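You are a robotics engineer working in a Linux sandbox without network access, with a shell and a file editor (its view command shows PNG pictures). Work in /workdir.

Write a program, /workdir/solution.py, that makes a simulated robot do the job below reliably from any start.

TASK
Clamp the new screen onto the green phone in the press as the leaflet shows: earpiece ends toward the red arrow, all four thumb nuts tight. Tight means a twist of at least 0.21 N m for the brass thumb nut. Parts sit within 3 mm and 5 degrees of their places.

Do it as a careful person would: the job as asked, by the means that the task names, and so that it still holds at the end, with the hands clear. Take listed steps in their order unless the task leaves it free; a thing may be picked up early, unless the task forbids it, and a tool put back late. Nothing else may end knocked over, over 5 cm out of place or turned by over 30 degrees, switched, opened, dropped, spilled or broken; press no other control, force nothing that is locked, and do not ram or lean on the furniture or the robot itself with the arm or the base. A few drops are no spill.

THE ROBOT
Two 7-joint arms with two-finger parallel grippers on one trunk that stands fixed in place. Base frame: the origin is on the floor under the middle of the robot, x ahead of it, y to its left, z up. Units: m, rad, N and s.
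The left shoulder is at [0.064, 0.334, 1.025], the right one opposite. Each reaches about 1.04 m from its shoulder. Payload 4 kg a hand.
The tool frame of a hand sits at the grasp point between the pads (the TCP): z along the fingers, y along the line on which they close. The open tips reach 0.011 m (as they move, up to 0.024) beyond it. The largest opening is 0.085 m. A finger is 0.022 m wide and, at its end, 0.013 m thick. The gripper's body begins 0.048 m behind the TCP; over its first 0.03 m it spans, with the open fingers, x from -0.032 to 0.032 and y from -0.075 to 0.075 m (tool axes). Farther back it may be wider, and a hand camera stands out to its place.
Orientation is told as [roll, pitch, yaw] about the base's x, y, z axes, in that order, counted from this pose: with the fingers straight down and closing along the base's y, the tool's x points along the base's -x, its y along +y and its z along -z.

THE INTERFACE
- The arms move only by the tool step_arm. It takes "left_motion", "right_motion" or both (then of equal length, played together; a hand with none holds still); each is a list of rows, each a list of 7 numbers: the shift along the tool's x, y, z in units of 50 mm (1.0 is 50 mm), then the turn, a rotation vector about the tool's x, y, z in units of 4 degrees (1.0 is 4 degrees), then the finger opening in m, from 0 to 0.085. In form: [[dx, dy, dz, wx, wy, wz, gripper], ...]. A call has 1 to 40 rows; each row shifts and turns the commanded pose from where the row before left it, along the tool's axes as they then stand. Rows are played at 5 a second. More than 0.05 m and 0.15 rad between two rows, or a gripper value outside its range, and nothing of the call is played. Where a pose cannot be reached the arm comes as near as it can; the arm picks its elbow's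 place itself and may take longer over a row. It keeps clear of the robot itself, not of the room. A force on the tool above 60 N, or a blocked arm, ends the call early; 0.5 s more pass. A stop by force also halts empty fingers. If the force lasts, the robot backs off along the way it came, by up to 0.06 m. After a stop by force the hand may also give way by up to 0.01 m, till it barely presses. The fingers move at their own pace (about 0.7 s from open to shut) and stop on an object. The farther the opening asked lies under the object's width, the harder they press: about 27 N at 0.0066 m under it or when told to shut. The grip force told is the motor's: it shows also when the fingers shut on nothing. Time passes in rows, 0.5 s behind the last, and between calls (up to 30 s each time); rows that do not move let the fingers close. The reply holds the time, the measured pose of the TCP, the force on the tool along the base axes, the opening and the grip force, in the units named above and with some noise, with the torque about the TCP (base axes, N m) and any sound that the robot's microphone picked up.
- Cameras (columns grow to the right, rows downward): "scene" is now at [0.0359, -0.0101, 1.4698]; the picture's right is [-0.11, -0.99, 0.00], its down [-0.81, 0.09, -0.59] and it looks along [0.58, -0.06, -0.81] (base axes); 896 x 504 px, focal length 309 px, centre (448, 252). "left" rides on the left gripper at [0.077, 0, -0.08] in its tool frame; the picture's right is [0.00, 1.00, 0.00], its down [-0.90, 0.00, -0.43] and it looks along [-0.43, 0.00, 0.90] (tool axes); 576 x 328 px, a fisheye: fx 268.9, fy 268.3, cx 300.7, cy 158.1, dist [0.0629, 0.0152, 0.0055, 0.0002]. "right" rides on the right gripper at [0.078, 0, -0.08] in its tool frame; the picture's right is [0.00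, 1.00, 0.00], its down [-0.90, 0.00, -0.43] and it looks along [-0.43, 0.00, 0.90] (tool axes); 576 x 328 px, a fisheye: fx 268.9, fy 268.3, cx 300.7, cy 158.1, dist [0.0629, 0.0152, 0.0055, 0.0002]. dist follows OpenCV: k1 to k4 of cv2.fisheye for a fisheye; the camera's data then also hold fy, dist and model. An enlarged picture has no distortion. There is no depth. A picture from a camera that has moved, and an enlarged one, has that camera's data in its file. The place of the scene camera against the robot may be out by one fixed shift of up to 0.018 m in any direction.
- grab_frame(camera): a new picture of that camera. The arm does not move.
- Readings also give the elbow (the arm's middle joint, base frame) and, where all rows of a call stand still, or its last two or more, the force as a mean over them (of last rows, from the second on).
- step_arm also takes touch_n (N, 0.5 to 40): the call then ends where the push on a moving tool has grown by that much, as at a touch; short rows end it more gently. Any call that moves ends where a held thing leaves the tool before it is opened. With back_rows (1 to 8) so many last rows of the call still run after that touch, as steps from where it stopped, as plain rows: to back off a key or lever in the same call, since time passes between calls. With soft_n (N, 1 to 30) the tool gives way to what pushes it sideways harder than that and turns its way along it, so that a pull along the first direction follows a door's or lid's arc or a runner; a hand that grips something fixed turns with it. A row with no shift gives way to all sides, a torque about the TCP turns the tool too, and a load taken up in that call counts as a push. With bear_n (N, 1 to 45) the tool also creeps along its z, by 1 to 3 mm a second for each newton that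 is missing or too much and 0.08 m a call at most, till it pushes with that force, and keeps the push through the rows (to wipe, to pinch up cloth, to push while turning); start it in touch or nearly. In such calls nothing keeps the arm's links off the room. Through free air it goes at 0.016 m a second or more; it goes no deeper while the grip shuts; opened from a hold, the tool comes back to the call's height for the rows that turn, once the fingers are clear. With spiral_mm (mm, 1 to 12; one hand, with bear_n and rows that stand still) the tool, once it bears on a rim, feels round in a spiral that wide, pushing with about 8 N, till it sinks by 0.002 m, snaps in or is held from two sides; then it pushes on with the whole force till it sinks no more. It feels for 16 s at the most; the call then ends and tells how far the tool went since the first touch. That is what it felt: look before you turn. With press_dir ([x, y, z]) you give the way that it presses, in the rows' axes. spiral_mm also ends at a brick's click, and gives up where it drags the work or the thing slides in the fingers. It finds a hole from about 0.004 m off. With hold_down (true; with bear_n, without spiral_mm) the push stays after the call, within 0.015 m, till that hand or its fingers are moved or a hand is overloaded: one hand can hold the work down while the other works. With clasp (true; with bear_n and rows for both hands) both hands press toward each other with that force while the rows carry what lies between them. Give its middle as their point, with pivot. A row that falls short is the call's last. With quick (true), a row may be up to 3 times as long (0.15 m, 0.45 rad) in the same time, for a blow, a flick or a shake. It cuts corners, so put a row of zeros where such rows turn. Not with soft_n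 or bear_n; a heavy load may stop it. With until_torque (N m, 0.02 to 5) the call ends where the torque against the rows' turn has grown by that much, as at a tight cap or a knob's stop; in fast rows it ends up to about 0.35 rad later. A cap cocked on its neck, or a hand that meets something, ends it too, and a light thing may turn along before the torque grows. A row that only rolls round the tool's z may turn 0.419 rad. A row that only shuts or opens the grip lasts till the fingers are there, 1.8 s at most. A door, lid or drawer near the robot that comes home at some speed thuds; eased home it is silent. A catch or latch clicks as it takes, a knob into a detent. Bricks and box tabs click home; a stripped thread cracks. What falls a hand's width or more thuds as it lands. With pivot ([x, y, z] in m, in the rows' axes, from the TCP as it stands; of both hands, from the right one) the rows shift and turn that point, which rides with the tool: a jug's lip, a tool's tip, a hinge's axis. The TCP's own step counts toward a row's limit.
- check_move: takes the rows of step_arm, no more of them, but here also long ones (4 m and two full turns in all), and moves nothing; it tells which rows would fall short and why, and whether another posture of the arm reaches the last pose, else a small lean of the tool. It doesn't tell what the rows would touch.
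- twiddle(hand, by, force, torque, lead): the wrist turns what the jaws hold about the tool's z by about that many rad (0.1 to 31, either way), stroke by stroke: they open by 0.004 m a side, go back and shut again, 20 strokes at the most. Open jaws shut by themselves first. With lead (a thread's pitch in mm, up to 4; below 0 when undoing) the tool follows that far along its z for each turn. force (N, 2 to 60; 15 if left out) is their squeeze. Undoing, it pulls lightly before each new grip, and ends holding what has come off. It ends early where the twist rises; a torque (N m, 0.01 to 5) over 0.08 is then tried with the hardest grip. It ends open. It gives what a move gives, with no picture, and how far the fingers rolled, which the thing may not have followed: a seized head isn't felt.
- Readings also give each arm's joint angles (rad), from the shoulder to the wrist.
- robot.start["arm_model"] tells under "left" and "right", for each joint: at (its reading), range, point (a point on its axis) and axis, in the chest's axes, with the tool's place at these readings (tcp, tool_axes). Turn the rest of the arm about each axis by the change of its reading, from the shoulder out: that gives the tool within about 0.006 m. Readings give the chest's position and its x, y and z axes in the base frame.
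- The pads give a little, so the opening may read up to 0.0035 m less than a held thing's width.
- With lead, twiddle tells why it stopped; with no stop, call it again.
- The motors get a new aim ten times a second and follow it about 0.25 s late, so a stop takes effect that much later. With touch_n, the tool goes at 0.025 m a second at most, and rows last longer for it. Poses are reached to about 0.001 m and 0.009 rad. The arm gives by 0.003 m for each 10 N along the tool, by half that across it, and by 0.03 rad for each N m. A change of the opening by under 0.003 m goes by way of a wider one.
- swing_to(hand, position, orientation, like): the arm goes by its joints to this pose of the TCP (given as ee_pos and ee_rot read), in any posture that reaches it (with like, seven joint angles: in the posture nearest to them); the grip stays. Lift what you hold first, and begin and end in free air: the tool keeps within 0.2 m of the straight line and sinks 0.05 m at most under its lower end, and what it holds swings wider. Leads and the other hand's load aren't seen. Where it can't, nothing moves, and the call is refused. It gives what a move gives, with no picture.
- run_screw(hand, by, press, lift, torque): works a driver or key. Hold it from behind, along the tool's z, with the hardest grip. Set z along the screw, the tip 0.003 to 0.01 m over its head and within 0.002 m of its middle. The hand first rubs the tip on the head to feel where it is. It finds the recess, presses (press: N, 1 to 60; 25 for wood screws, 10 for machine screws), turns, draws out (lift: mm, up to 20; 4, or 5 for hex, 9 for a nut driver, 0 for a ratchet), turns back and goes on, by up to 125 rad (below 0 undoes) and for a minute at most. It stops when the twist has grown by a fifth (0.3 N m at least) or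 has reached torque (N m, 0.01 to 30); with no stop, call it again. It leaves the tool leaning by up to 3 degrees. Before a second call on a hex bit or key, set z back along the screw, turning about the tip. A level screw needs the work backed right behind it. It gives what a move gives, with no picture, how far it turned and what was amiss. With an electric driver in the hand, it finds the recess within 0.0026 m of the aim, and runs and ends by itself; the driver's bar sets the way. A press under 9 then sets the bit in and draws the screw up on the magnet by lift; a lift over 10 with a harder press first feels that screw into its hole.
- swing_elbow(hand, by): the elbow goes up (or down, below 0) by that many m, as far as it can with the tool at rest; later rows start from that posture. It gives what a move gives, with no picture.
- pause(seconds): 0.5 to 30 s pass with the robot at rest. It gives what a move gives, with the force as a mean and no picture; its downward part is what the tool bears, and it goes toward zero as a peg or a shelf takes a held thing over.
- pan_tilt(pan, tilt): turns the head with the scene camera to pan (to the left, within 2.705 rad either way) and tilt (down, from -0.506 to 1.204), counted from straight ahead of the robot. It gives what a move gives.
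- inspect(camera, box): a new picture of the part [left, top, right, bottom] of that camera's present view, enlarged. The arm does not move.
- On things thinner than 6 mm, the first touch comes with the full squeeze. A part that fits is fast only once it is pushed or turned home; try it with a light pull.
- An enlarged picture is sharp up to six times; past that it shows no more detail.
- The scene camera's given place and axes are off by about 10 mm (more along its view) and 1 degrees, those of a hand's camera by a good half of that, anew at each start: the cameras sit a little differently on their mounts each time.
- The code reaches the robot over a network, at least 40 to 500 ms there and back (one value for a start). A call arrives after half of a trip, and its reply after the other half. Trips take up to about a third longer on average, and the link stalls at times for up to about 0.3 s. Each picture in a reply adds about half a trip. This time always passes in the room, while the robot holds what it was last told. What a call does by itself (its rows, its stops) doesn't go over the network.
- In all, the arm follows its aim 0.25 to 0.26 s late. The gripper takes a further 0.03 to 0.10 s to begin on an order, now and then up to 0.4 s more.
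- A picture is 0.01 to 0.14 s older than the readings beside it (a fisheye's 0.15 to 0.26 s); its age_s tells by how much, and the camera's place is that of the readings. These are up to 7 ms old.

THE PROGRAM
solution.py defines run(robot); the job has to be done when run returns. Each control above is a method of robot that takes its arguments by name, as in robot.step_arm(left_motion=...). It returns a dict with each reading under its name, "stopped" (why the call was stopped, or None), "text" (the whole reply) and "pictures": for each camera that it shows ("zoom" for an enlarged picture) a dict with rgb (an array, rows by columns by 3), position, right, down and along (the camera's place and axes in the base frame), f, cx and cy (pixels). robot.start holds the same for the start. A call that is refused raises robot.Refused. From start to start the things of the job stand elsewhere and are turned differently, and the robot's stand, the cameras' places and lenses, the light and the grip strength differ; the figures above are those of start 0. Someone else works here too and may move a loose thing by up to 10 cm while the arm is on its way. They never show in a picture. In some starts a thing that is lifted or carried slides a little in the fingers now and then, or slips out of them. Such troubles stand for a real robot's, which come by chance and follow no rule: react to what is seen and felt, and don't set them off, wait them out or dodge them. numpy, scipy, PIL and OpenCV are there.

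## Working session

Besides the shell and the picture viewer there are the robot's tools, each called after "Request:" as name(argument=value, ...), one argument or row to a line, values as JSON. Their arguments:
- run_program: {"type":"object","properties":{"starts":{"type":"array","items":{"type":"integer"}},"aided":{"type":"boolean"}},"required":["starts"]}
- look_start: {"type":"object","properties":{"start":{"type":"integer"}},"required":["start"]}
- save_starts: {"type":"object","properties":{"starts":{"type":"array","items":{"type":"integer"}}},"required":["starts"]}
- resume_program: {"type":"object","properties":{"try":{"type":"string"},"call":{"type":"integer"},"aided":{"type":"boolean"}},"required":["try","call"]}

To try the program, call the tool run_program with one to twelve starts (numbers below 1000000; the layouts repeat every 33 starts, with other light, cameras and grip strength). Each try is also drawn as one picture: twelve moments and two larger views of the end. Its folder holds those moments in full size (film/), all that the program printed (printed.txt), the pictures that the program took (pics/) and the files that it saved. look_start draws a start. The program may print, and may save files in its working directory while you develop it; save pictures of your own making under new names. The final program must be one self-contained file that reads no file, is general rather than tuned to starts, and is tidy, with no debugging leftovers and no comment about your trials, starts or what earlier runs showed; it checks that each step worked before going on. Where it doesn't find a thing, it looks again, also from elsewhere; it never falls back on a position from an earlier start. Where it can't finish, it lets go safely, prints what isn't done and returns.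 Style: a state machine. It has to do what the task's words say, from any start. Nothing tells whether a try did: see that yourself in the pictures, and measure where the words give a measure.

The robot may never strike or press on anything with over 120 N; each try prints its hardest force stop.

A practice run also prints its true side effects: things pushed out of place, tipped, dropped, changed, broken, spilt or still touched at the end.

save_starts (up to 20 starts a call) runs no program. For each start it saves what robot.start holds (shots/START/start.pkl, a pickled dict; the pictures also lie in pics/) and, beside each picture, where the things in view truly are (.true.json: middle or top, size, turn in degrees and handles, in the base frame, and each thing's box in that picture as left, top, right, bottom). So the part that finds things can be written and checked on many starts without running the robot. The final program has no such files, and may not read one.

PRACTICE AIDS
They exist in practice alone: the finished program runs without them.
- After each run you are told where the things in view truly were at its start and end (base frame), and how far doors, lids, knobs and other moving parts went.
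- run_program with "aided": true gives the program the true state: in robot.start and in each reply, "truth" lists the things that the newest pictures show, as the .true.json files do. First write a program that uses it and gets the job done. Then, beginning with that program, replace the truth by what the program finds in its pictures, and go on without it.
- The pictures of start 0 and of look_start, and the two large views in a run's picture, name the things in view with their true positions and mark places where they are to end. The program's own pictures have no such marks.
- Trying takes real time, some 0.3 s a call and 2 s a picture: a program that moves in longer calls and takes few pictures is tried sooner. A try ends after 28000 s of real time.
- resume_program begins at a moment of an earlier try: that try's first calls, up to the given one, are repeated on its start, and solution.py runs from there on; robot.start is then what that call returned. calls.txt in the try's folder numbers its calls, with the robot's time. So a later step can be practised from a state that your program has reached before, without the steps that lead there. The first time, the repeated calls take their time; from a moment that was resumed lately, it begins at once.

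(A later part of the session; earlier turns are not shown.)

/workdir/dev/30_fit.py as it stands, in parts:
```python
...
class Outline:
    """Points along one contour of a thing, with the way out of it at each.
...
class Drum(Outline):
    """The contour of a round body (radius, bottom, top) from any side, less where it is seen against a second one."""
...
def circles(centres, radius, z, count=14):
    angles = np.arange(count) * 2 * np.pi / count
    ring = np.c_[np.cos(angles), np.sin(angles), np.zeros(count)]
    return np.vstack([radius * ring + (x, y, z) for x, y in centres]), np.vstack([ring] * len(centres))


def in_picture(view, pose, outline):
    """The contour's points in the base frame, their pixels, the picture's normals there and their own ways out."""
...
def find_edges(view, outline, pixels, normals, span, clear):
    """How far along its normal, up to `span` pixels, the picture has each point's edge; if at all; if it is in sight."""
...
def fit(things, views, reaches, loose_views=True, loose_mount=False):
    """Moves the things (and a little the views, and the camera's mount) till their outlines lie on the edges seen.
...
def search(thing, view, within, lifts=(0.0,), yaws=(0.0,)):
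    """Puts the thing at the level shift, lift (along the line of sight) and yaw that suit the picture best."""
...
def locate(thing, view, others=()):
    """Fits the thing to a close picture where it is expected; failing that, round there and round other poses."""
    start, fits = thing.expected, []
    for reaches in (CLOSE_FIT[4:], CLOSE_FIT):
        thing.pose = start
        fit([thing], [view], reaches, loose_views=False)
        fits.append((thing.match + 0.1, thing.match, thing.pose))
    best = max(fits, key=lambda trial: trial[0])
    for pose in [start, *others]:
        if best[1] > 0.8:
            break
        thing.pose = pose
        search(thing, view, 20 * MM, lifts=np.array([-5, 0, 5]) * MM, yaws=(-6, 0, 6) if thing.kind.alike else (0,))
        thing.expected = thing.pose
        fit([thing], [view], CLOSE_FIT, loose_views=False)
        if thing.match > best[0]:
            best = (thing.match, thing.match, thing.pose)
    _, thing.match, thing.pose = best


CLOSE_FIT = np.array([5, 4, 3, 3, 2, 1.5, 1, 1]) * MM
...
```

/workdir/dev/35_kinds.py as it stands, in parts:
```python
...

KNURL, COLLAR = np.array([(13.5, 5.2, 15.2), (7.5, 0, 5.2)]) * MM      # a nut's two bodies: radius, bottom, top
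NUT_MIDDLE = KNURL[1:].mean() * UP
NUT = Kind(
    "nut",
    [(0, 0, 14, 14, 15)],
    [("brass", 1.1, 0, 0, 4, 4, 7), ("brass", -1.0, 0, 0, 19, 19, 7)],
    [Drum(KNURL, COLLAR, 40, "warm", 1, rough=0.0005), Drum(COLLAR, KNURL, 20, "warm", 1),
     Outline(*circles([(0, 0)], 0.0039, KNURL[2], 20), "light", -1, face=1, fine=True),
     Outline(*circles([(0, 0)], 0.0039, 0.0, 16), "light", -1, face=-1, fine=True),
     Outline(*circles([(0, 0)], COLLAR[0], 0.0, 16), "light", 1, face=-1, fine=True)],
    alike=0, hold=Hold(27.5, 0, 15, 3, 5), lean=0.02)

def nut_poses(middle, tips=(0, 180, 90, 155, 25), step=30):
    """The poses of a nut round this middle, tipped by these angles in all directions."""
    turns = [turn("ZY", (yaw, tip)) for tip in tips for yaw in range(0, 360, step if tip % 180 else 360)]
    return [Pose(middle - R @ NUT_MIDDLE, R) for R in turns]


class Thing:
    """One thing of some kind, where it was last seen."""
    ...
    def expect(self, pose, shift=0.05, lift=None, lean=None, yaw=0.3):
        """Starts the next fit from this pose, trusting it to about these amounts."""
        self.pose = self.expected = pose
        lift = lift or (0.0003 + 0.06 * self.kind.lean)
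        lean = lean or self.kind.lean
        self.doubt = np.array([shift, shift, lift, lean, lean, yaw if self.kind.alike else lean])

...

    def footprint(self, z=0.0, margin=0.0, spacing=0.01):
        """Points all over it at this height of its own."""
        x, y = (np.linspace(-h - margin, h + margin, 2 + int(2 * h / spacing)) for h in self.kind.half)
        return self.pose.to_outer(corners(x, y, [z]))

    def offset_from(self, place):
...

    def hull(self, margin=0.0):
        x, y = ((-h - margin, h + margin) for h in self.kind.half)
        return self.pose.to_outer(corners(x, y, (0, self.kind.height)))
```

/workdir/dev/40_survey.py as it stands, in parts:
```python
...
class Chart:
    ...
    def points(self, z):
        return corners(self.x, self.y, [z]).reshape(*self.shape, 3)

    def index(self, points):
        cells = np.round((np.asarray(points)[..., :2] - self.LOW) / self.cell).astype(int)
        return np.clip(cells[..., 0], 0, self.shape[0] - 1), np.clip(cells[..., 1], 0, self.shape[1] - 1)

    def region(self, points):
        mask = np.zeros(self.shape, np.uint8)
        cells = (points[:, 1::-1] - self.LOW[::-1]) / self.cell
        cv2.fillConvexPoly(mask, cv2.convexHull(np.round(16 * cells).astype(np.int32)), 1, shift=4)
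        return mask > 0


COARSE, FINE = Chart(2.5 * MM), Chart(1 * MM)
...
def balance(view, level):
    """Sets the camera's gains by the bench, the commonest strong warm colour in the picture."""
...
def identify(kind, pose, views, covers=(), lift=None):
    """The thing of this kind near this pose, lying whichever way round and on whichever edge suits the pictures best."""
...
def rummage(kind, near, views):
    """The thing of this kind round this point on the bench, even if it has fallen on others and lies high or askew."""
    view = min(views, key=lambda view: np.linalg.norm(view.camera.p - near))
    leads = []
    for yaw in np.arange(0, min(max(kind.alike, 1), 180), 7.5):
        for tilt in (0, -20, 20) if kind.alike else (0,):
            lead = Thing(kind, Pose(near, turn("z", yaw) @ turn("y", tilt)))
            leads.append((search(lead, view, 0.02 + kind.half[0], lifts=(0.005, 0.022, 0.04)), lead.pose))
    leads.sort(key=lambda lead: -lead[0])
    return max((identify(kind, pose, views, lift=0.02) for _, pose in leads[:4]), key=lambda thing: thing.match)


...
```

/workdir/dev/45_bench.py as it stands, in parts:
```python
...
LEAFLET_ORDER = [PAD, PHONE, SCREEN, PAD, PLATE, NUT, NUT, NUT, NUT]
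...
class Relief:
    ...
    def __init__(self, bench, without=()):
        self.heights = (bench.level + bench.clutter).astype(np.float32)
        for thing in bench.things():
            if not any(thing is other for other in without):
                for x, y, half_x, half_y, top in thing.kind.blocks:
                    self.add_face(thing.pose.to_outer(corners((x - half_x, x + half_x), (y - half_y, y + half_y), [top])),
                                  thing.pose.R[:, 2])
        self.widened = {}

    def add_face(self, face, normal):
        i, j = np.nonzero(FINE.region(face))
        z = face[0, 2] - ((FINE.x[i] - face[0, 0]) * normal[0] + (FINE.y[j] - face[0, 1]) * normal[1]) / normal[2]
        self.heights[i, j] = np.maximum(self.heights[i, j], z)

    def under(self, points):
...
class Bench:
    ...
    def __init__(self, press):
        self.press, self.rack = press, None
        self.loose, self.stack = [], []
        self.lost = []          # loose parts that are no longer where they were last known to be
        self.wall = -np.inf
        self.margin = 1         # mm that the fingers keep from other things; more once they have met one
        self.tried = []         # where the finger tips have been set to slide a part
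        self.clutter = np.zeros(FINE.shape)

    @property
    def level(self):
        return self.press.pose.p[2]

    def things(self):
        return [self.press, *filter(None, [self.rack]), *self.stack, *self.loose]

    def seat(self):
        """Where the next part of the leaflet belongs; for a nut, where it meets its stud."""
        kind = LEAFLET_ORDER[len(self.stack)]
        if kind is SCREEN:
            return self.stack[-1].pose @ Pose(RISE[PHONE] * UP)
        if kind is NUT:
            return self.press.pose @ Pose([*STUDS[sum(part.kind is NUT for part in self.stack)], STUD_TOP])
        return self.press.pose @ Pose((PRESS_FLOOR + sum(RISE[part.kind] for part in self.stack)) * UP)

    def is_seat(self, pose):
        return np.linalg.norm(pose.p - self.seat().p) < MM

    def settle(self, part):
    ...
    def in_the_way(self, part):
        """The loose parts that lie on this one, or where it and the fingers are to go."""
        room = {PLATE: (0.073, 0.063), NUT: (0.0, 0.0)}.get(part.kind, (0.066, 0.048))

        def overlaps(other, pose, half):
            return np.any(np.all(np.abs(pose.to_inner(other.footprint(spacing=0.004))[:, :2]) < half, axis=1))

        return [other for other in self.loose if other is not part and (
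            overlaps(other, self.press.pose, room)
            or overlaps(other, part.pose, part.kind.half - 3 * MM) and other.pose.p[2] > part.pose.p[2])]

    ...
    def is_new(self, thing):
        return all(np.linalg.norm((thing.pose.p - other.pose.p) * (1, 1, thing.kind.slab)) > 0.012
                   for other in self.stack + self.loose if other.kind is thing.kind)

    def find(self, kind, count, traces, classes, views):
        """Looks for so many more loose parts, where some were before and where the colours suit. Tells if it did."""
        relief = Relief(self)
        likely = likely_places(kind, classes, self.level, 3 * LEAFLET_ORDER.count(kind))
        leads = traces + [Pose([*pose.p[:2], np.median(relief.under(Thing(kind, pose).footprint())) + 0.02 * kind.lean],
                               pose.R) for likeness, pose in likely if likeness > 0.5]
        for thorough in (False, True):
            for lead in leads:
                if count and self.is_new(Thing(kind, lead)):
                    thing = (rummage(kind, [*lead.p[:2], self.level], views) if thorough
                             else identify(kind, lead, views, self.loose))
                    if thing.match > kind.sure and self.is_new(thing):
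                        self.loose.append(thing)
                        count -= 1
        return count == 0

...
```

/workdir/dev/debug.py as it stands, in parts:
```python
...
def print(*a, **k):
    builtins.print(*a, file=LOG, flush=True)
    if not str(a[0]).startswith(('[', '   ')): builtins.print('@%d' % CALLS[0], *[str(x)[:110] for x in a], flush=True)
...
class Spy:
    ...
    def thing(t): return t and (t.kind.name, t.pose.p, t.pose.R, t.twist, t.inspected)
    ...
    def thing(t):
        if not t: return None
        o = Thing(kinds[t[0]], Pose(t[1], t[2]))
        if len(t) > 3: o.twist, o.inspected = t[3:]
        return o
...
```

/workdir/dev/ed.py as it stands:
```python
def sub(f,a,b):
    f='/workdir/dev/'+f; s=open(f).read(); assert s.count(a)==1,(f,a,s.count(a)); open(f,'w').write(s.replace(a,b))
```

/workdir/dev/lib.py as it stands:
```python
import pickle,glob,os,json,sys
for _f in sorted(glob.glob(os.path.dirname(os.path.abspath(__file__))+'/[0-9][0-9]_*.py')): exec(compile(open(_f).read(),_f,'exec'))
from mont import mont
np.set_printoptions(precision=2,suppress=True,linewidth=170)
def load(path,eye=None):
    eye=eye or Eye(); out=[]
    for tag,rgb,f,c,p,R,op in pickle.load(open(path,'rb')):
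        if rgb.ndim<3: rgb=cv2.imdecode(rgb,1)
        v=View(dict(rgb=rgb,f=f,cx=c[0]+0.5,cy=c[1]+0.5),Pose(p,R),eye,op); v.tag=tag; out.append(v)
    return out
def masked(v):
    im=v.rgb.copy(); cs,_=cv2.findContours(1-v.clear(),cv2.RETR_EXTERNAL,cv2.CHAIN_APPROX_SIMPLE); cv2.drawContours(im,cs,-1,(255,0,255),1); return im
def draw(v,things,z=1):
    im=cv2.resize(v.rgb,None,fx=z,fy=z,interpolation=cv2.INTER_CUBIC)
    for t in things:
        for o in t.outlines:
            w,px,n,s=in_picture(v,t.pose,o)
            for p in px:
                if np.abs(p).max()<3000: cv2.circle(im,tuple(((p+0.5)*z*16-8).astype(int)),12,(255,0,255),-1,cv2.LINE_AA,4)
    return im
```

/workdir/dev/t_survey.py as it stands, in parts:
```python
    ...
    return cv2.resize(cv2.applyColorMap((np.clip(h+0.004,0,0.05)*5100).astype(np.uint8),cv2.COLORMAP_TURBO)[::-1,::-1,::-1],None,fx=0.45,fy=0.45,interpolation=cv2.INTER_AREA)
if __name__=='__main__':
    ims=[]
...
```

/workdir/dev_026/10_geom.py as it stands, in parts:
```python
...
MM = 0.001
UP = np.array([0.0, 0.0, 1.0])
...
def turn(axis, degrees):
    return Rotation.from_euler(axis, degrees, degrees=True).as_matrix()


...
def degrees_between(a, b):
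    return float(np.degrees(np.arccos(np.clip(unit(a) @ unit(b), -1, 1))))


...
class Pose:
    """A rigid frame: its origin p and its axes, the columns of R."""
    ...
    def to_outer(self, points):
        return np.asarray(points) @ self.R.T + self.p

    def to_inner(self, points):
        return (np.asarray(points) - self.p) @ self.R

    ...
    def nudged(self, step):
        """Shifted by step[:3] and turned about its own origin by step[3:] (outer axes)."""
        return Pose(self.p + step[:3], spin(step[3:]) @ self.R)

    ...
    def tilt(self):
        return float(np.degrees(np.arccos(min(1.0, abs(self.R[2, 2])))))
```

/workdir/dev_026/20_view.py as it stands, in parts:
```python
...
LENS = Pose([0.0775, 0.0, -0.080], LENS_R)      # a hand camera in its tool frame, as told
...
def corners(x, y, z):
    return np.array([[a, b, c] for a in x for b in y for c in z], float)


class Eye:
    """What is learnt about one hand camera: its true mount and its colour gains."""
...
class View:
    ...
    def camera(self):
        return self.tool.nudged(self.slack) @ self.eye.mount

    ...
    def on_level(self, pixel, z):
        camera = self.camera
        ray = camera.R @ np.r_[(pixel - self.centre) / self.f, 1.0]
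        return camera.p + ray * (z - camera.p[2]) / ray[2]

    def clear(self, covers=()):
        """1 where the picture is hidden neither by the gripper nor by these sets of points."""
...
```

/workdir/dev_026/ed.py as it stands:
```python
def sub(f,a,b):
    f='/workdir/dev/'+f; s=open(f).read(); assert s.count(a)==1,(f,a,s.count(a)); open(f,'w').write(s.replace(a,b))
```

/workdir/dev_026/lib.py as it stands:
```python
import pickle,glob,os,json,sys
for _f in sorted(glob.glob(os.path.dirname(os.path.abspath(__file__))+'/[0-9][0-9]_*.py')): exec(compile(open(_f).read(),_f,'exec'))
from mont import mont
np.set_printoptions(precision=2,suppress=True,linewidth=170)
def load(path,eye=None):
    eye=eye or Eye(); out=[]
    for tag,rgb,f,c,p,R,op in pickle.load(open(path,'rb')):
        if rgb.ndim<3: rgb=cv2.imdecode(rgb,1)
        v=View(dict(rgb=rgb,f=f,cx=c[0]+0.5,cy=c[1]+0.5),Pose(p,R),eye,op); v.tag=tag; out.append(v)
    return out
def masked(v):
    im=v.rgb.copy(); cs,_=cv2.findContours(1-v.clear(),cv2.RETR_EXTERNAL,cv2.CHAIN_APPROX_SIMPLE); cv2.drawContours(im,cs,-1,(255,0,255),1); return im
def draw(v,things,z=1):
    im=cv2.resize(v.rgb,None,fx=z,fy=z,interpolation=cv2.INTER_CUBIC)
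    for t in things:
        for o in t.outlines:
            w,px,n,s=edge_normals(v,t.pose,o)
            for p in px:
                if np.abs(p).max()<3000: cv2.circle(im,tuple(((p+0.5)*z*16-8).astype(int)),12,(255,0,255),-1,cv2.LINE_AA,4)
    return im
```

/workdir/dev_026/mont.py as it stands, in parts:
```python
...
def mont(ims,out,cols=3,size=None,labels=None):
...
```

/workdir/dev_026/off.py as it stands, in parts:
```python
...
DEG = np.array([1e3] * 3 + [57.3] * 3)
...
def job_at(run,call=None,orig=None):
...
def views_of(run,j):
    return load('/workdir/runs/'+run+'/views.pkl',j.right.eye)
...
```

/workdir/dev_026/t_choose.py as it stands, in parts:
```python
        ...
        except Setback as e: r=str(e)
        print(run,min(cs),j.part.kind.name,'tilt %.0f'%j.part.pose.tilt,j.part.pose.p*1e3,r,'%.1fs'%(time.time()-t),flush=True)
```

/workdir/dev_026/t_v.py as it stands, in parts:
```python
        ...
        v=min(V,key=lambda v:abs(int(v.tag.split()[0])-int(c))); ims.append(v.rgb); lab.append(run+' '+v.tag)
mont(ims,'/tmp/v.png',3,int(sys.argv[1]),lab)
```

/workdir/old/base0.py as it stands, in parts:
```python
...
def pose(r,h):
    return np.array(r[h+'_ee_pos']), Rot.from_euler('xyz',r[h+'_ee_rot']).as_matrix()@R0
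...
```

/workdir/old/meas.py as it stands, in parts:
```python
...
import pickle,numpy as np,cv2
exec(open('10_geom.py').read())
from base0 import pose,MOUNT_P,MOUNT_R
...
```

```bash
cd /workdir/dev && cat > t_nut3.py <<'EOF'
from off import *
import time,ast
def cases():
    for run,m in (('028_start13',[3.25,-2.07,2.82,-0.15,-0.61,0.34]),('028_start17',[-4.08,-3.5,4.85,-0.2,0.38,0.06])):
        eye=Eye(); eye.mount=LENS.nudged(np.array(m)/DEG); V=load('/workdir/runs/%s/views.pkl'%run,eye); balance(V[0],0.74)
        for l in open('/workdir/runs/%s/log.txt'%run):
            if 'odd' in l:
                c=int(l[1:l.index(']')]); t=ast.literal_eval(l[l.index('{'):])
                v=[v for v in V if int(v.tag.split()[0])==c][0]
                over=[u for u in V if int(u.tag.split()[0])>c and abs(u.f-306)<3][:3]
                yield run,c,v,t,over
    j=job_at('027_start19'); V=views_of('027_start19',j)
    for c in (139,144,273,417):
        v=min(V,key=lambda v:abs(int(v.tag.split()[0])-c))
        p=v.on_level(v.centre,0.75)
        over=[u for u in V if int(u.tag.split()[0])<c and abs(u.f-306)<3][-3:]
        yield '027_start19',c,v,None,over
if __name__=='__main__':
    ims=[];lab=[]
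    for run,c,v,t,over in cases():
        if t: p=np.array([*t['centre'][:2],0.74])+(0.002,-0.002,0)
        else:
            j=job_at(run,max(k for k in pickle.load(open('/workdir/runs/%s/snaps.pkl'%run,'rb')) if k<=c))
            p=min((n.pose.p for n in j.bench.loose if n.kind is NUT),key=lambda p:np.linalg.norm(p-v.on_level(np.array(v.rgb.shape[1::-1])/2,0.75)))
        n=Thing(NUT,Pose(p)); n.expect(n.pose,shift=0.005,lift=0.003,lean=0.05); t0=time.time()
        locate(n,v,nut_poses(n.pose.to_outer(NUT_MIDDLE)))
        tilt=np.degrees(np.arccos(n.pose.R[2,2]))
        print(run,c,'m%.2f'%n.match,n.pose.to_outer([0,0,0.0076])*1e3,'tilt %.0f'%tilt,'az %.0f'%np.degrees(np.arctan2(n.pose.R[1,2],n.pose.R[0,2])),t and (t['centre'],t['tilt']),'%.1fs'%(time.time()-t0))
        im=draw(v,[n]); ims.append(im); lab.append('%s %d'%(run,c))
    mont(ims,'/tmp/v.png',5,380,lab)
EOF
python3 t_nut3.py
```

```text
028_start13 52 m0.67 [ 657.96 -371.93  744.7 ] tilt 25 az -59 ([0.659, -0.372, 0.751], 163) 4.7s
028_start13 54 m0.72 [ 659.81 -376.01  751.08] tilt 23 az 117 ([0.659, -0.372, 0.751], 163) 4.8s
028_start13 56 m0.75 [ 659.81 -373.02  748.36] tilt 25 az 149 ([0.659, -0.372, 0.751], 163) 3.9s
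028_start13 78 m0.84 [ 631.54 -393.8   754.59] tilt 154 az -67 ([0.631, -0.394, 0.753], 152) 3.3s
028_start13 80 m0.85 [ 631.31 -394.86  754.26] tilt 154 az -64 ([0.631, -0.394, 0.753], 152) 3.4s
028_start13 82 m0.76 [ 632.03 -392.96  754.92] tilt 154 az -73 ([0.631, -0.394, 0.753], 152) 3.9s
028_start13 104 m0.87 [ 607.05 -382.97  749.93] tilt 20 az 125 ([0.606, -0.382, 0.749], 18) 4.2s
028_start13 106 m0.85 [ 606.55 -384.33  751.98] tilt 21 az 126 ([0.606, -0.382, 0.749], 18) 4.7s
028_start13 108 m0.86 [ 606.32 -382.75  749.71] tilt 21 az 124 ([0.606, -0.382, 0.749], 18) 3.3s
028_start17 61 m0.80 [ 634.35 -394.91  754.  ] tilt 161 az -2 ([0.633, -0.395, 0.752], 160) 2.1s
028_start17 63 m0.75 [ 633.75 -396.13  753.77] tilt 160 az 2 ([0.633, -0.395, 0.752], 160) 4.6s
028_start17 65 m0.81 [ 634.04 -393.72  753.72] tilt 160 az -4 ([0.633, -0.395, 0.752], 160) 1.6s
028_start17 130 m0.81 [ 611.48 -386.91  754.36] tilt 160 az -2 ([0.61, -0.387, 0.752], 158) 2.0s
028_start17 132 m0.75 [ 610.43 -387.92  753.49] tilt 158 az 2 ([0.61, -0.387, 0.752], 158) 4.6s
028_start17 134 m0.80 [ 610.57 -386.39  753.94] tilt 159 az -4 ([0.61, -0.387, 0.752], 158) 3.7s
027_start19 139 m0.77 [ 760.8  -174.47  750.14] tilt 178 az 10 None 5.0s
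027_start19 144 m0.50 [ 766.65 -161.59  750.19] tilt 91 az -151 None 2.8s
027_start19 273 m0.72 [ 763.71 -161.04  743.47] tilt 0 az -110 None 4.9s
027_start19 417 m0.70 [ 767.13 -134.17  743.  ] tilt 1 az 64 None 5.1s
```

View /tmp/v.png

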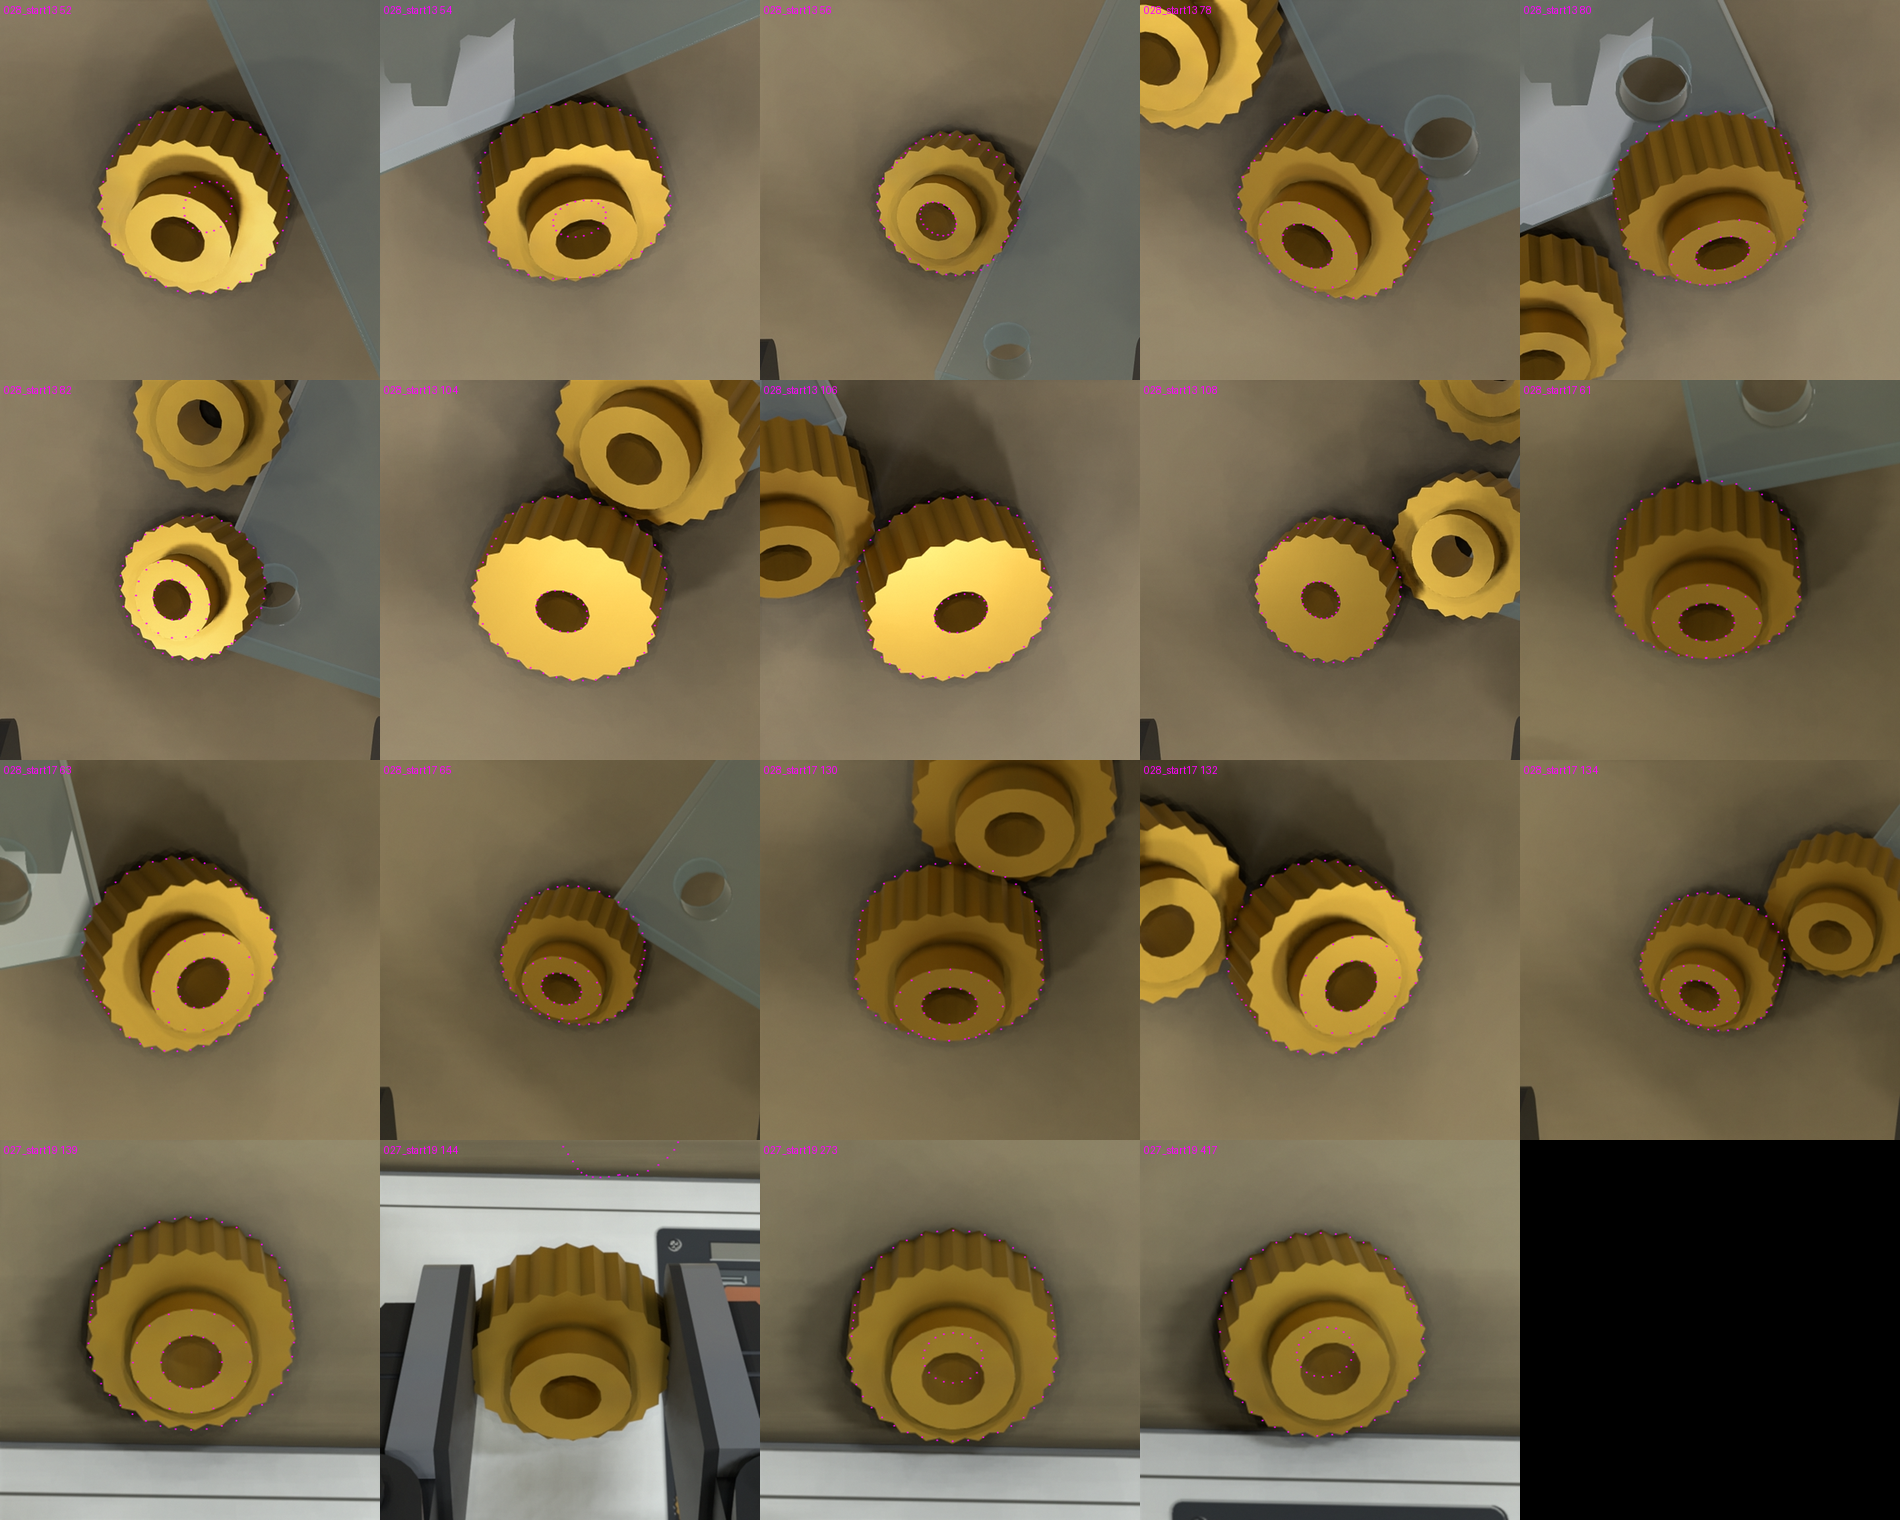

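```bash
cd /workdir/dev && cat > t_nut4.py <<'EOF'
from t_nut3 import *
def detail(n,v):
    out=[]
    for o in n.outlines:
        w,px,nr,ow=in_picture(v,n.pose,o)
        if len(w)==0: out.append('-'); continue
        scale=v.f/np.median(v.camera.to_inner(w)[:,2])
        off,f,vis=find_edges(v,o,px,nr,max(2.5,MM*scale),v.clear())
        out.append('%d/%d/%d'%((f&(abs(off)<1.2+o.rough*scale)).sum(),f.sum(),vis.sum()))
    return ' '.join(out)+' sc %.1f'%(scale*MM)
for run,c,v,t,over in cases():
    if c not in (52,54,56,273,417,104,63): continue
    if t: p=np.array([*t['centre'][:2],0.74])+(0.002,-0.002,0)
    else: p=v.on_level(np.array(v.rgb.shape[1::-1])/2,0.75)-0.01*UP
    res=[]
    for pose in nut_poses(p+NUT_MIDDLE):
        n=Thing(NUT,pose); n.expect(n.pose,shift=0.005,lift=0.003,lean=0.05)
        search(n,v,20*MM,lifts=np.array([-5,0,5])*MM); n.expected=n.pose
        fit([n],[v],CLOSE_FIT,loose_views=False); res.append(n)
    res.sort(key=lambda n:-n.match)
    print(run,c,t and (t['centre'],t['tilt']))
    for n in res[:2]+[next(n for n in res if n.pose.R[2,2]<-0.5)]: print('   m%.2f'%n.match,n.pose.to_outer([0,0,0.0076])*1e3,'tilt %.0f'%np.degrees(np.arccos(n.pose.R[2,2])),'az %.0f'%np.degrees(np.arctan2(n.pose.R[1,2],n.pose.R[0,2])),detail(n,v))
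EOF
python3 t_nut4.py
```

```text
028_start13 52 ([0.659, -0.372, 0.751], 163)
   m0.67 [ 657.96 -371.93  744.7 ] tilt 25 az -59 41/43/43 - 1/5/20 - - sc 10.1
   m0.66 [ 660.94 -373.49  748.98] tilt 23 az 120 45/48/48 - 0/4/20 - - sc 10.3
   m0.65 [ 659.64 -372.07  752.66] tilt 161 az -65 46/48/48 - - 9/16/16 0/13/16 sc 10.5
028_start13 54 ([0.659, -0.372, 0.751], 163)
   m0.72 [ 659.81 -376.01  751.08] tilt 23 az 117 46/48/48 - 1/8/20 - - sc 10.5
   m0.66 [ 658.96 -373.43  753.71] tilt 161 az -60 48/48/48 - - 7/16/16 1/16/16 sc 10.6
   m0.66 [ 658.96 -373.43  753.71] tilt 161 az -60 48/48/48 - - 7/16/16 1/16/16 sc 10.6
028_start13 56 ([0.659, -0.372, 0.751], 163)
   m0.75 [ 659.81 -373.02  748.36] tilt 25 az 149 40/45/48 - 10/16/20 - - sc 7.7
   m0.74 [ 659.34 -371.52  753.47] tilt 161 az -66 43/43/43 - - 10/16/16 1/16/16 sc 8.0
   m0.74 [ 659.34 -371.52  753.47] tilt 161 az -66 43/43/43 - - 10/16/16 1/16/16 sc 8.0
028_start13 104 ([0.606, -0.382, 0.749], 18)
   m0.87 [ 607.05 -382.97  749.93] tilt 20 az 125 46/48/48 - 13/20/20 - - sc 10.4
   m0.82 [ 608.59 -382.62  752.09] tilt 21 az 142 45/48/48 - 12/20/20 - - sc 10.5
   m0.61 [ 606.47 -381.12  755.58] tilt 157 az -58 47/48/48 - - 0/0/16 2/6/16 sc 10.7
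028_start17 63 ([0.633, -0.395, 0.752], 160)
   m0.75 [ 633.75 -396.13  753.77] tilt 160 az 2 47/48/48 - - 13/16/16 0/15/16 sc 10.7
   m0.68 [ 635.58 -395.82  748.36] tilt 24 az 179 46/48/48 - 0/4/20 - - sc 10.4
   m0.75 [ 633.75 -396.13  753.77] tilt 160 az 2 47/48/48 - - 13/16/16 0/15/16 sc 10.7
027_start19 273 None
   m0.80 [ 762.47 -161.14  750.57] tilt 178 az 4 48/48/48 - - 16/16/16 0/16/16 sc 12.0
   m0.70 [ 763.51 -161.1   743.75] tilt 0 az -150 48/48/48 - 0/2/20 - - sc 11.6
   m0.80 [ 762.47 -161.14  750.57] tilt 178 az 4 48/48/48 - - 16/16/16 0/16/16 sc 12.0
027_start19 417 None
   m0.80 [ 766.11 -134.51  749.98] tilt 178 az 22 47/48/48 - - 16/16/16 0/16/16 sc 11.4
   m0.70 [ 766.96 -134.16  743.28] tilt 1 az 42 47/48/48 - 1/4/20 - - sc 11.0
   m0.80 [ 766.11 -134.51  749.98] tilt 178 az 22 47/48/48 - - 16/16/16 0/16/16 sc 11.4
```

```bash
cd /workdir/dev && cat > t_nut5.py <<'EOF'
from t_nut3 import *
def detail(n,v):
    out=[]
    for o in n.outlines:
        w,px,nr,ow=in_picture(v,n.pose,o)
        if len(w)==0: out.append('-'); continue
        scale=v.f/np.median(v.camera.to_inner(w)[:,2])
        off,f,vis=find_edges(v,o,px,nr,max(2.5,MM*scale),v.clear())
        out.append('%.2f+-%.2f'%(np.median(off[f])/scale*1e3,off[f].std()/scale*1e3))
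    return ' '.join(out)+' sc %.1f'%(scale*MM)
for run,c,v,t,over in cases():
    if c in (144,): continue
    if t: p=np.array([*t['centre'][:2],0.74])+(0.002,-0.002,0)
    else: p=v.on_level(np.array(v.rgb.shape[1::-1])/2,0.75)-0.01*UP
    res=[]
    for pose in nut_poses(p+NUT_MIDDLE,tips=[t['tilt'] if t else 180],step=60):
        n=Thing(NUT,pose); n.expect(n.pose,shift=0.005,lift=0.003,lean=0.1)
        search(n,v,20*MM,lifts=np.array([-5,0,5])*MM); n.expected=n.pose
        fit([n],[v],CLOSE_FIT,loose_views=False); res.append(n)
    res.sort(key=lambda n:-n.match)
    for n in res[:1]: print(c,'   m%.2f'%n.match,n.pose.to_outer([0,0,0.0076])*1e3,'tilt %.0f'%np.degrees(np.arccos(n.pose.R[2,2])),'az %.0f'%np.degrees(np.arctan2(n.pose.R[1,2],n.pose.R[0,2])),detail(n,v))
EOF
python3 t_nut5.py
```

```text
52    m0.83 [ 659.95 -372.03  753.32] tilt 164 az -67 -0.14+-0.27 - - 0.05+-0.05 0.24+-0.23 sc 10.6
54    m0.85 [ 659.01 -373.17  753.38] tilt 165 az -57 -0.20+-0.29 - - -0.00+-0.06 0.22+-0.19 sc 10.6
56    m0.79 [ 659.59 -371.1   754.34] tilt 163 az -69 -0.22+-0.23 - - 0.05+-0.03 0.20+-0.06 sc 8.0
78    m0.85 [ 631.54 -393.82  754.63] tilt 154 az -68 -0.14+-0.26 - - 0.04+-0.05 0.17+-0.10 sc 10.7
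80    m0.87 [ 631.3  -394.89  754.3 ] tilt 154 az -64 -0.09+-0.30 0.00+-0.08 - 0.00+-0.06 0.13+-0.14 sc 10.6
82    m0.76 [ 632.14 -392.97  754.75] tilt 153 az -69 -0.13+-0.30 - - 0.07+-0.04 0.24+-0.06 sc 8.0
104    m0.91 [ 606.92 -382.71  749.66] tilt 18 az 130 -0.06+-0.29 - 0.07+-0.05 - - sc 10.4
106    m0.99 [ 606.42 -382.95  749.81] tilt 17 az 131 -0.04+-0.26 - 0.09+-0.04 - - sc 10.4
108    m1.00 [ 606.38 -382.33  749.9 ] tilt 18 az 127 0.00+-0.26 - 0.08+-0.04 - - sc 7.8
61    m0.83 [ 634.3  -394.91  753.96] tilt 162 az -2 -0.10+-0.25 - - -0.00+-0.04 0.20+-0.09 sc 10.7
63    m0.80 [ 633.66 -396.36  754.23] tilt 161 az 3 -0.16+-0.26 - - 0.01+-0.03 0.23+-0.06 sc 10.8
65    m0.86 [ 633.97 -393.72  753.74] tilt 161 az -5 -0.10+-0.24 - - -0.02+-0.04 0.19+-0.10 sc 8.0
130    m0.84 [ 611.34 -386.92  754.09] tilt 160 az -3 -0.11+-0.27 0.02+-0.00 - -0.01+-0.04 0.18+-0.11 sc 10.7
132    m0.78 [ 610.38 -387.99  753.63] tilt 159 az 2 -0.13+-0.27 - - -0.00+-0.04 0.25+-0.07 sc 10.8
134    m0.85 [ 610.51 -386.41  753.92] tilt 160 az -5 -0.15+-0.30 - - -0.03+-0.04 0.17+-0.09 sc 8.0
139    m0.77 [ 760.85 -174.46  750.12] tilt 178 az 9 -0.15+-0.28 - - 0.03+-0.04 0.21+-0.07 sc 11.8
273    m0.80 [ 762.48 -161.14  750.6 ] tilt 178 az 4 -0.14+-0.26 - - 0.00+-0.03 0.22+-0.08 sc 12.0
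417    m0.80 [ 766.1  -134.48  750.05] tilt 178 az 28 -0.18+-0.27 - - 0.01+-0.03 0.21+-0.07 sc 11.4
```

```bash
cd /workdir/dev && python3 - <<'EOF'
from ed import sub
sub('35_kinds.py','(13.5, 5.2, 15.2), (7.5, 0, 5.2)','(13.55, 5.2, 15.2), (7.85, 0, 5.2)')
sub('35_kinds.py','''     Outline(*circles([(0, 0)], 0.0039, KNURL[2], 20), "light", -1, face=1, fine=True),
     Outline(*circles([(0, 0)], 0.0039, 0.0, 16), "light", -1, face=-1, fine=True),
     Outline(*circles([(0, 0)], COLLAR[0], 0.0, 16), "light", 1, face=-1, fine=True)],''',
'''     Outline(*circles([(0, 0)], 0.004, KNURL[2], 24), "light", -1, face=1, fine=True, rough=0.0001),
     Outline(*circles([(0, 0)], 0.004, 0.0, 16), "light", -1, face=-1, fine=True, rough=0.0001),
     Outline(*circles([(0, 0)], COLLAR[0], 0.0, 12), "light", 1, face=-1, fine=True, rough=0.0002)],''')
sub('35_kinds.py','Drum(COLLAR, KNURL, 20, "warm", 1),','Drum(COLLAR, KNURL, 20, "warm", 1, rough=0.0002),')
sub('35_kinds.py','tips=(0, 180, 90, 155, 25)','tips=(180, 0, 160, 20, 90)')
sub('30_fit.py','''        if best[1] > 0.8:
            break''','''        if best[1] > (0.8 if thing.kind.alike else 0.9):
            break''')
sub('30_fit.py','''        thing.expected = thing.pose
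        fit([thing], [view], CLOSE_FIT, loose_views=False)
        if thing.match > best[0]:''','''        for reaches in (CLOSE_FIT[:5], CLOSE_FIT[4:]):
            thing.expected = thing.pose
            fit([thing], [view], reaches, loose_views=False)
        if thing.match > best[0]:''')
EOF
python3 t_nut3.py
```

```text
028_start13 52 m0.95 [ 658.73 -372.13  751.08] tilt 163 az -67 ([0.659, -0.372, 0.751], 163) 2.0s
028_start13 54 m0.97 [ 658.9  -372.73  752.29] tilt 163 az -64 ([0.659, -0.372, 0.751], 163) 1.9s
028_start13 56 m1.00 [ 658.77 -372.02  751.98] tilt 163 az -67 ([0.659, -0.372, 0.751], 163) 1.5s
028_start13 78 m1.00 [ 630.44 -393.85  752.62] tilt 154 az -68 ([0.631, -0.394, 0.753], 152) 1.8s
028_start13 80 m0.97 [ 631.21 -393.98  752.52] tilt 154 az -67 ([0.631, -0.394, 0.753], 152) 1.8s
028_start13 82 m0.91 [ 631.38 -393.72  752.71] tilt 154 az -68 ([0.631, -0.394, 0.753], 152) 1.5s
028_start13 104 m0.90 [ 605.82 -382.98  748.09] tilt 18 az 120 ([0.606, -0.382, 0.749], 18) 2.6s
028_start13 106 m0.92 [ 606.15 -382.55  748.81] tilt 17 az 122 ([0.606, -0.382, 0.749], 18) 2.6s
028_start13 108 m0.93 [ 605.78 -382.94  748.88] tilt 19 az 118 ([0.606, -0.382, 0.749], 18) 2.0s
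028_start17 61 m0.99 [ 633.74 -394.93  752.79] tilt 161 az -2 ([0.633, -0.395, 0.752], 160) 0.6s
028_start17 63 m1.00 [ 633.67 -395.54  752.42] tilt 161 az -0 ([0.633, -0.395, 0.752], 160) 0.6s
028_start17 65 m1.00 [ 633.56 -394.22  752.29] tilt 160 az -3 ([0.633, -0.395, 0.752], 160) 0.5s
028_start17 130 m0.96 [ 610.72 -386.96  752.72] tilt 159 az -3 ([0.61, -0.387, 0.752], 158) 0.6s
028_start17 132 m0.99 [ 610.36 -387.16  751.83] tilt 159 az -0 ([0.61, -0.387, 0.752], 158) 0.6s
028_start17 134 m0.97 [ 610.07 -386.91  752.48] tilt 159 az -4 ([0.61, -0.387, 0.752], 158) 0.5s
027_start19 139 m1.00 [ 761.94 -174.43  748.08] tilt 179 az 26 None 0.4s
027_start19 144 m0.53 [ 768.62 -180.51  746.38] tilt 91 az 151 None 3.3s
027_start19 273 m1.00 [ 763.6  -161.11  748.73] tilt 179 az 11 None 0.4s
027_start19 417 m0.99 [ 767.14 -134.09  747.98] tilt 179 az 33 None 0.4s
```

```bash
cd /workdir/dev && python3 - <<'EOF'
from ed import sub
# geometry
sub('10_geom.py','''        return float(np.degrees(np.arccos(min(1.0, abs(self.R[2, 2])))))''','''        return degrees_between(self.R[:, 2], UP)''')
# kinds
sub('35_kinds.py','''def nut_poses(middle, tips=(180, 0, 160, 20, 90), step=30):
    """The poses of a nut round this middle, tipped by these angles in all directions."""
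    turns = [turn("ZY", (yaw, tip)) for tip in tips for yaw in range(0, 360, step if tip % 180 else 360)]
    return [Pose(middle - R @ NUT_MIDDLE, R) for R in turns]
''','''def nut_pose(middle, yaw, tip):
    R = turn("ZY", (yaw, tip))
    return Pose(middle - R @ NUT_MIDDLE, R)


def nut_poses(middle):
    """The ways in which a nut can lie: upturned or upright, either of them leaning, or on its rim."""
    return [nut_pose(middle, yaw, tip) for tip in (180, 0, 160, 20, 90) for yaw in range(0, 360, 30 if tip % 180 else 360)]
''')
sub('35_kinds.py','''    def footprint(self, z=0.0, margin=0.0, spacing=0.01):
        """Points all over it at this height of its own."""
        x, y = (np.linspace(-h - margin, h + margin, 2 + int(2 * h / spacing)) for h in self.kind.half)
        return self.pose.to_outer(corners(x, y, [z]))
''','''    @property
    def base(self):
        """The frame of its underside. That of a nut is level, however the nut lies."""
        if self.kind is not NUT:
            return self.pose
        return Pose([*self.pose.to_outer(NUT_MIDDLE)[:2], self.hull()[:, 2].min()])

    def footprint(self, z=0.0, margin=0.0, spacing=0.01):
        """Points all over it at this height over its underside."""
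        x, y = (np.linspace(-h - margin, h + margin, 2 + int(2 * h / spacing)) for h in self.kind.half)
        return self.base.to_outer(corners(x, y, [z]))
''')
sub('35_kinds.py','''    def hull(self, margin=0.0):
        x, y =''','''    def hull(self, margin=0.0):
        """Points that enclose it."""
        if self.kind is NUT:
            rings = [circles([(0, 0)], radius + margin, z, 16)[0] for radius, *ends in (KNURL, COLLAR) for z in ends]
            return self.pose.to_outer(np.vstack(rings))
        x, y =''')
# survey
sub('40_survey.py','''    leads = []
    for yaw in np.arange(0, min(max(kind.alike, 1), 180), 7.5):
        for tilt in (0, -20, 20) if kind.alike else (0,):
            lead = Thing(kind, Pose(near, turn("z", yaw) @ turn("y", tilt)))
            leads.append((search(lead, view, 0.02 + kind.half[0], lifts=(0.005, 0.022, 0.04)), lead.pose))
    leads.sort(key=lambda lead: -lead[0])
    return max((identify(kind, pose, views, lift=0.02) for _, pose in leads[:4]), key=lambda thing: thing.match)
''','''    poses = [Pose(near, turn("ZY", (yaw, tilt))) for yaw in np.arange(0, 180, 7.5) for tilt in (0, -20, 20)]
    leads = [Thing(kind, pose) for pose in (nut_poses(near + NUT_MIDDLE) if kind is NUT else poses)]
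    leads.sort(key=lambda lead: -search(lead, view, 0.02 + kind.half[0], lifts=(0.005, 0.022, 0.04)))
    return max((identify(kind, lead.pose, views, lift=0.02) for lead in leads[:4]), key=lambda thing: thing.match)
''')
# bench
sub('45_bench.py','''            if not any(thing is other for other in without):
                for x, y, half_x, half_y, top in thing.kind.blocks:
                    self.add_face(thing.pose.to_outer(corners((x - half_x, x + half_x), (y - half_y, y + half_y), [top])),
                                  thing.pose.R[:, 2])
        self.widened = {}

    def add_face(self, face, normal):
        i, j = np.nonzero(FINE.region(face))
        z = face[0, 2] - ((FINE.x[i] - face[0, 0]) * normal[0] + (FINE.y[j] - face[0, 1]) * normal[1]) / normal[2]
        self.heights[i, j] = np.maximum(self.heights[i, j], z)
''','''            if thing in without:
                continue
            if thing.kind is NUT:
                self.add_face(thing.hull(0.5 * MM), UP)
                continue
            for x, y, half_x, half_y, top in thing.kind.blocks:
                face = corners((x - half_x, x + half_x), (y - half_y, y + half_y), [top])
                self.add_face(thing.pose.to_outer(face), thing.pose.R[:, 2])
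        self.widened = {}

    def add_face(self, points, normal):
        """Raises the heights under these points to the plane through the highest of them."""
        i, j = np.nonzero(FINE.region(points))
        x, y, z = points[points[:, 2].argmax()]
        plane = z - ((FINE.x[i] - x) * normal[0] + (FINE.y[j] - y) * normal[1]) / normal[2]
        self.heights[i, j] = np.maximum(self.heights[i, j], plane)
''')
sub('45_bench.py','''        self.tried = []         # where the finger tips have been set to slide a part''',
'''        self.tried = []         # tool poses from which a part has been slid, or could not be taken''')
sub('45_bench.py','''            or overlaps(other, part.pose, part.kind.half - 3 * MM) and other.pose.p[2] > part.pose.p[2])]''',
'''            or overlaps(other, part.base, part.kind.half - 3 * MM) and other.base.p[2] > part.base.p[2] + MM)]''')
sub('45_bench.py','''        return all(np.linalg.norm((thing.pose.p - other.pose.p) * (1, 1, thing.kind.slab)) > 0.012''',
'''        return all(np.linalg.norm((thing.base.p - other.base.p) * (1, 1, thing.kind.slab)) > 0.012''')
sub('45_bench.py','''                               pose.R) for likeness, pose in likely if likeness > 0.5]
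''','''                               pose.R) for likeness, pose in likely if likeness > 0.5]
        leads += [self.seat()] * (kind is LEAFLET_ORDER[len(self.stack)])
''')
sub('45_bench.py','rummage(kind, [*lead.p[:2], self.level], views)','rummage(kind, np.r_[lead.p[:2], self.level], views)')
EOF
grep -n "degrees_between" [0-9]*.py
```

```text
10_geom.py:37:def degrees_between(a, b):
10_geom.py:80:        return degrees_between(self.R[:, 2], UP)
```

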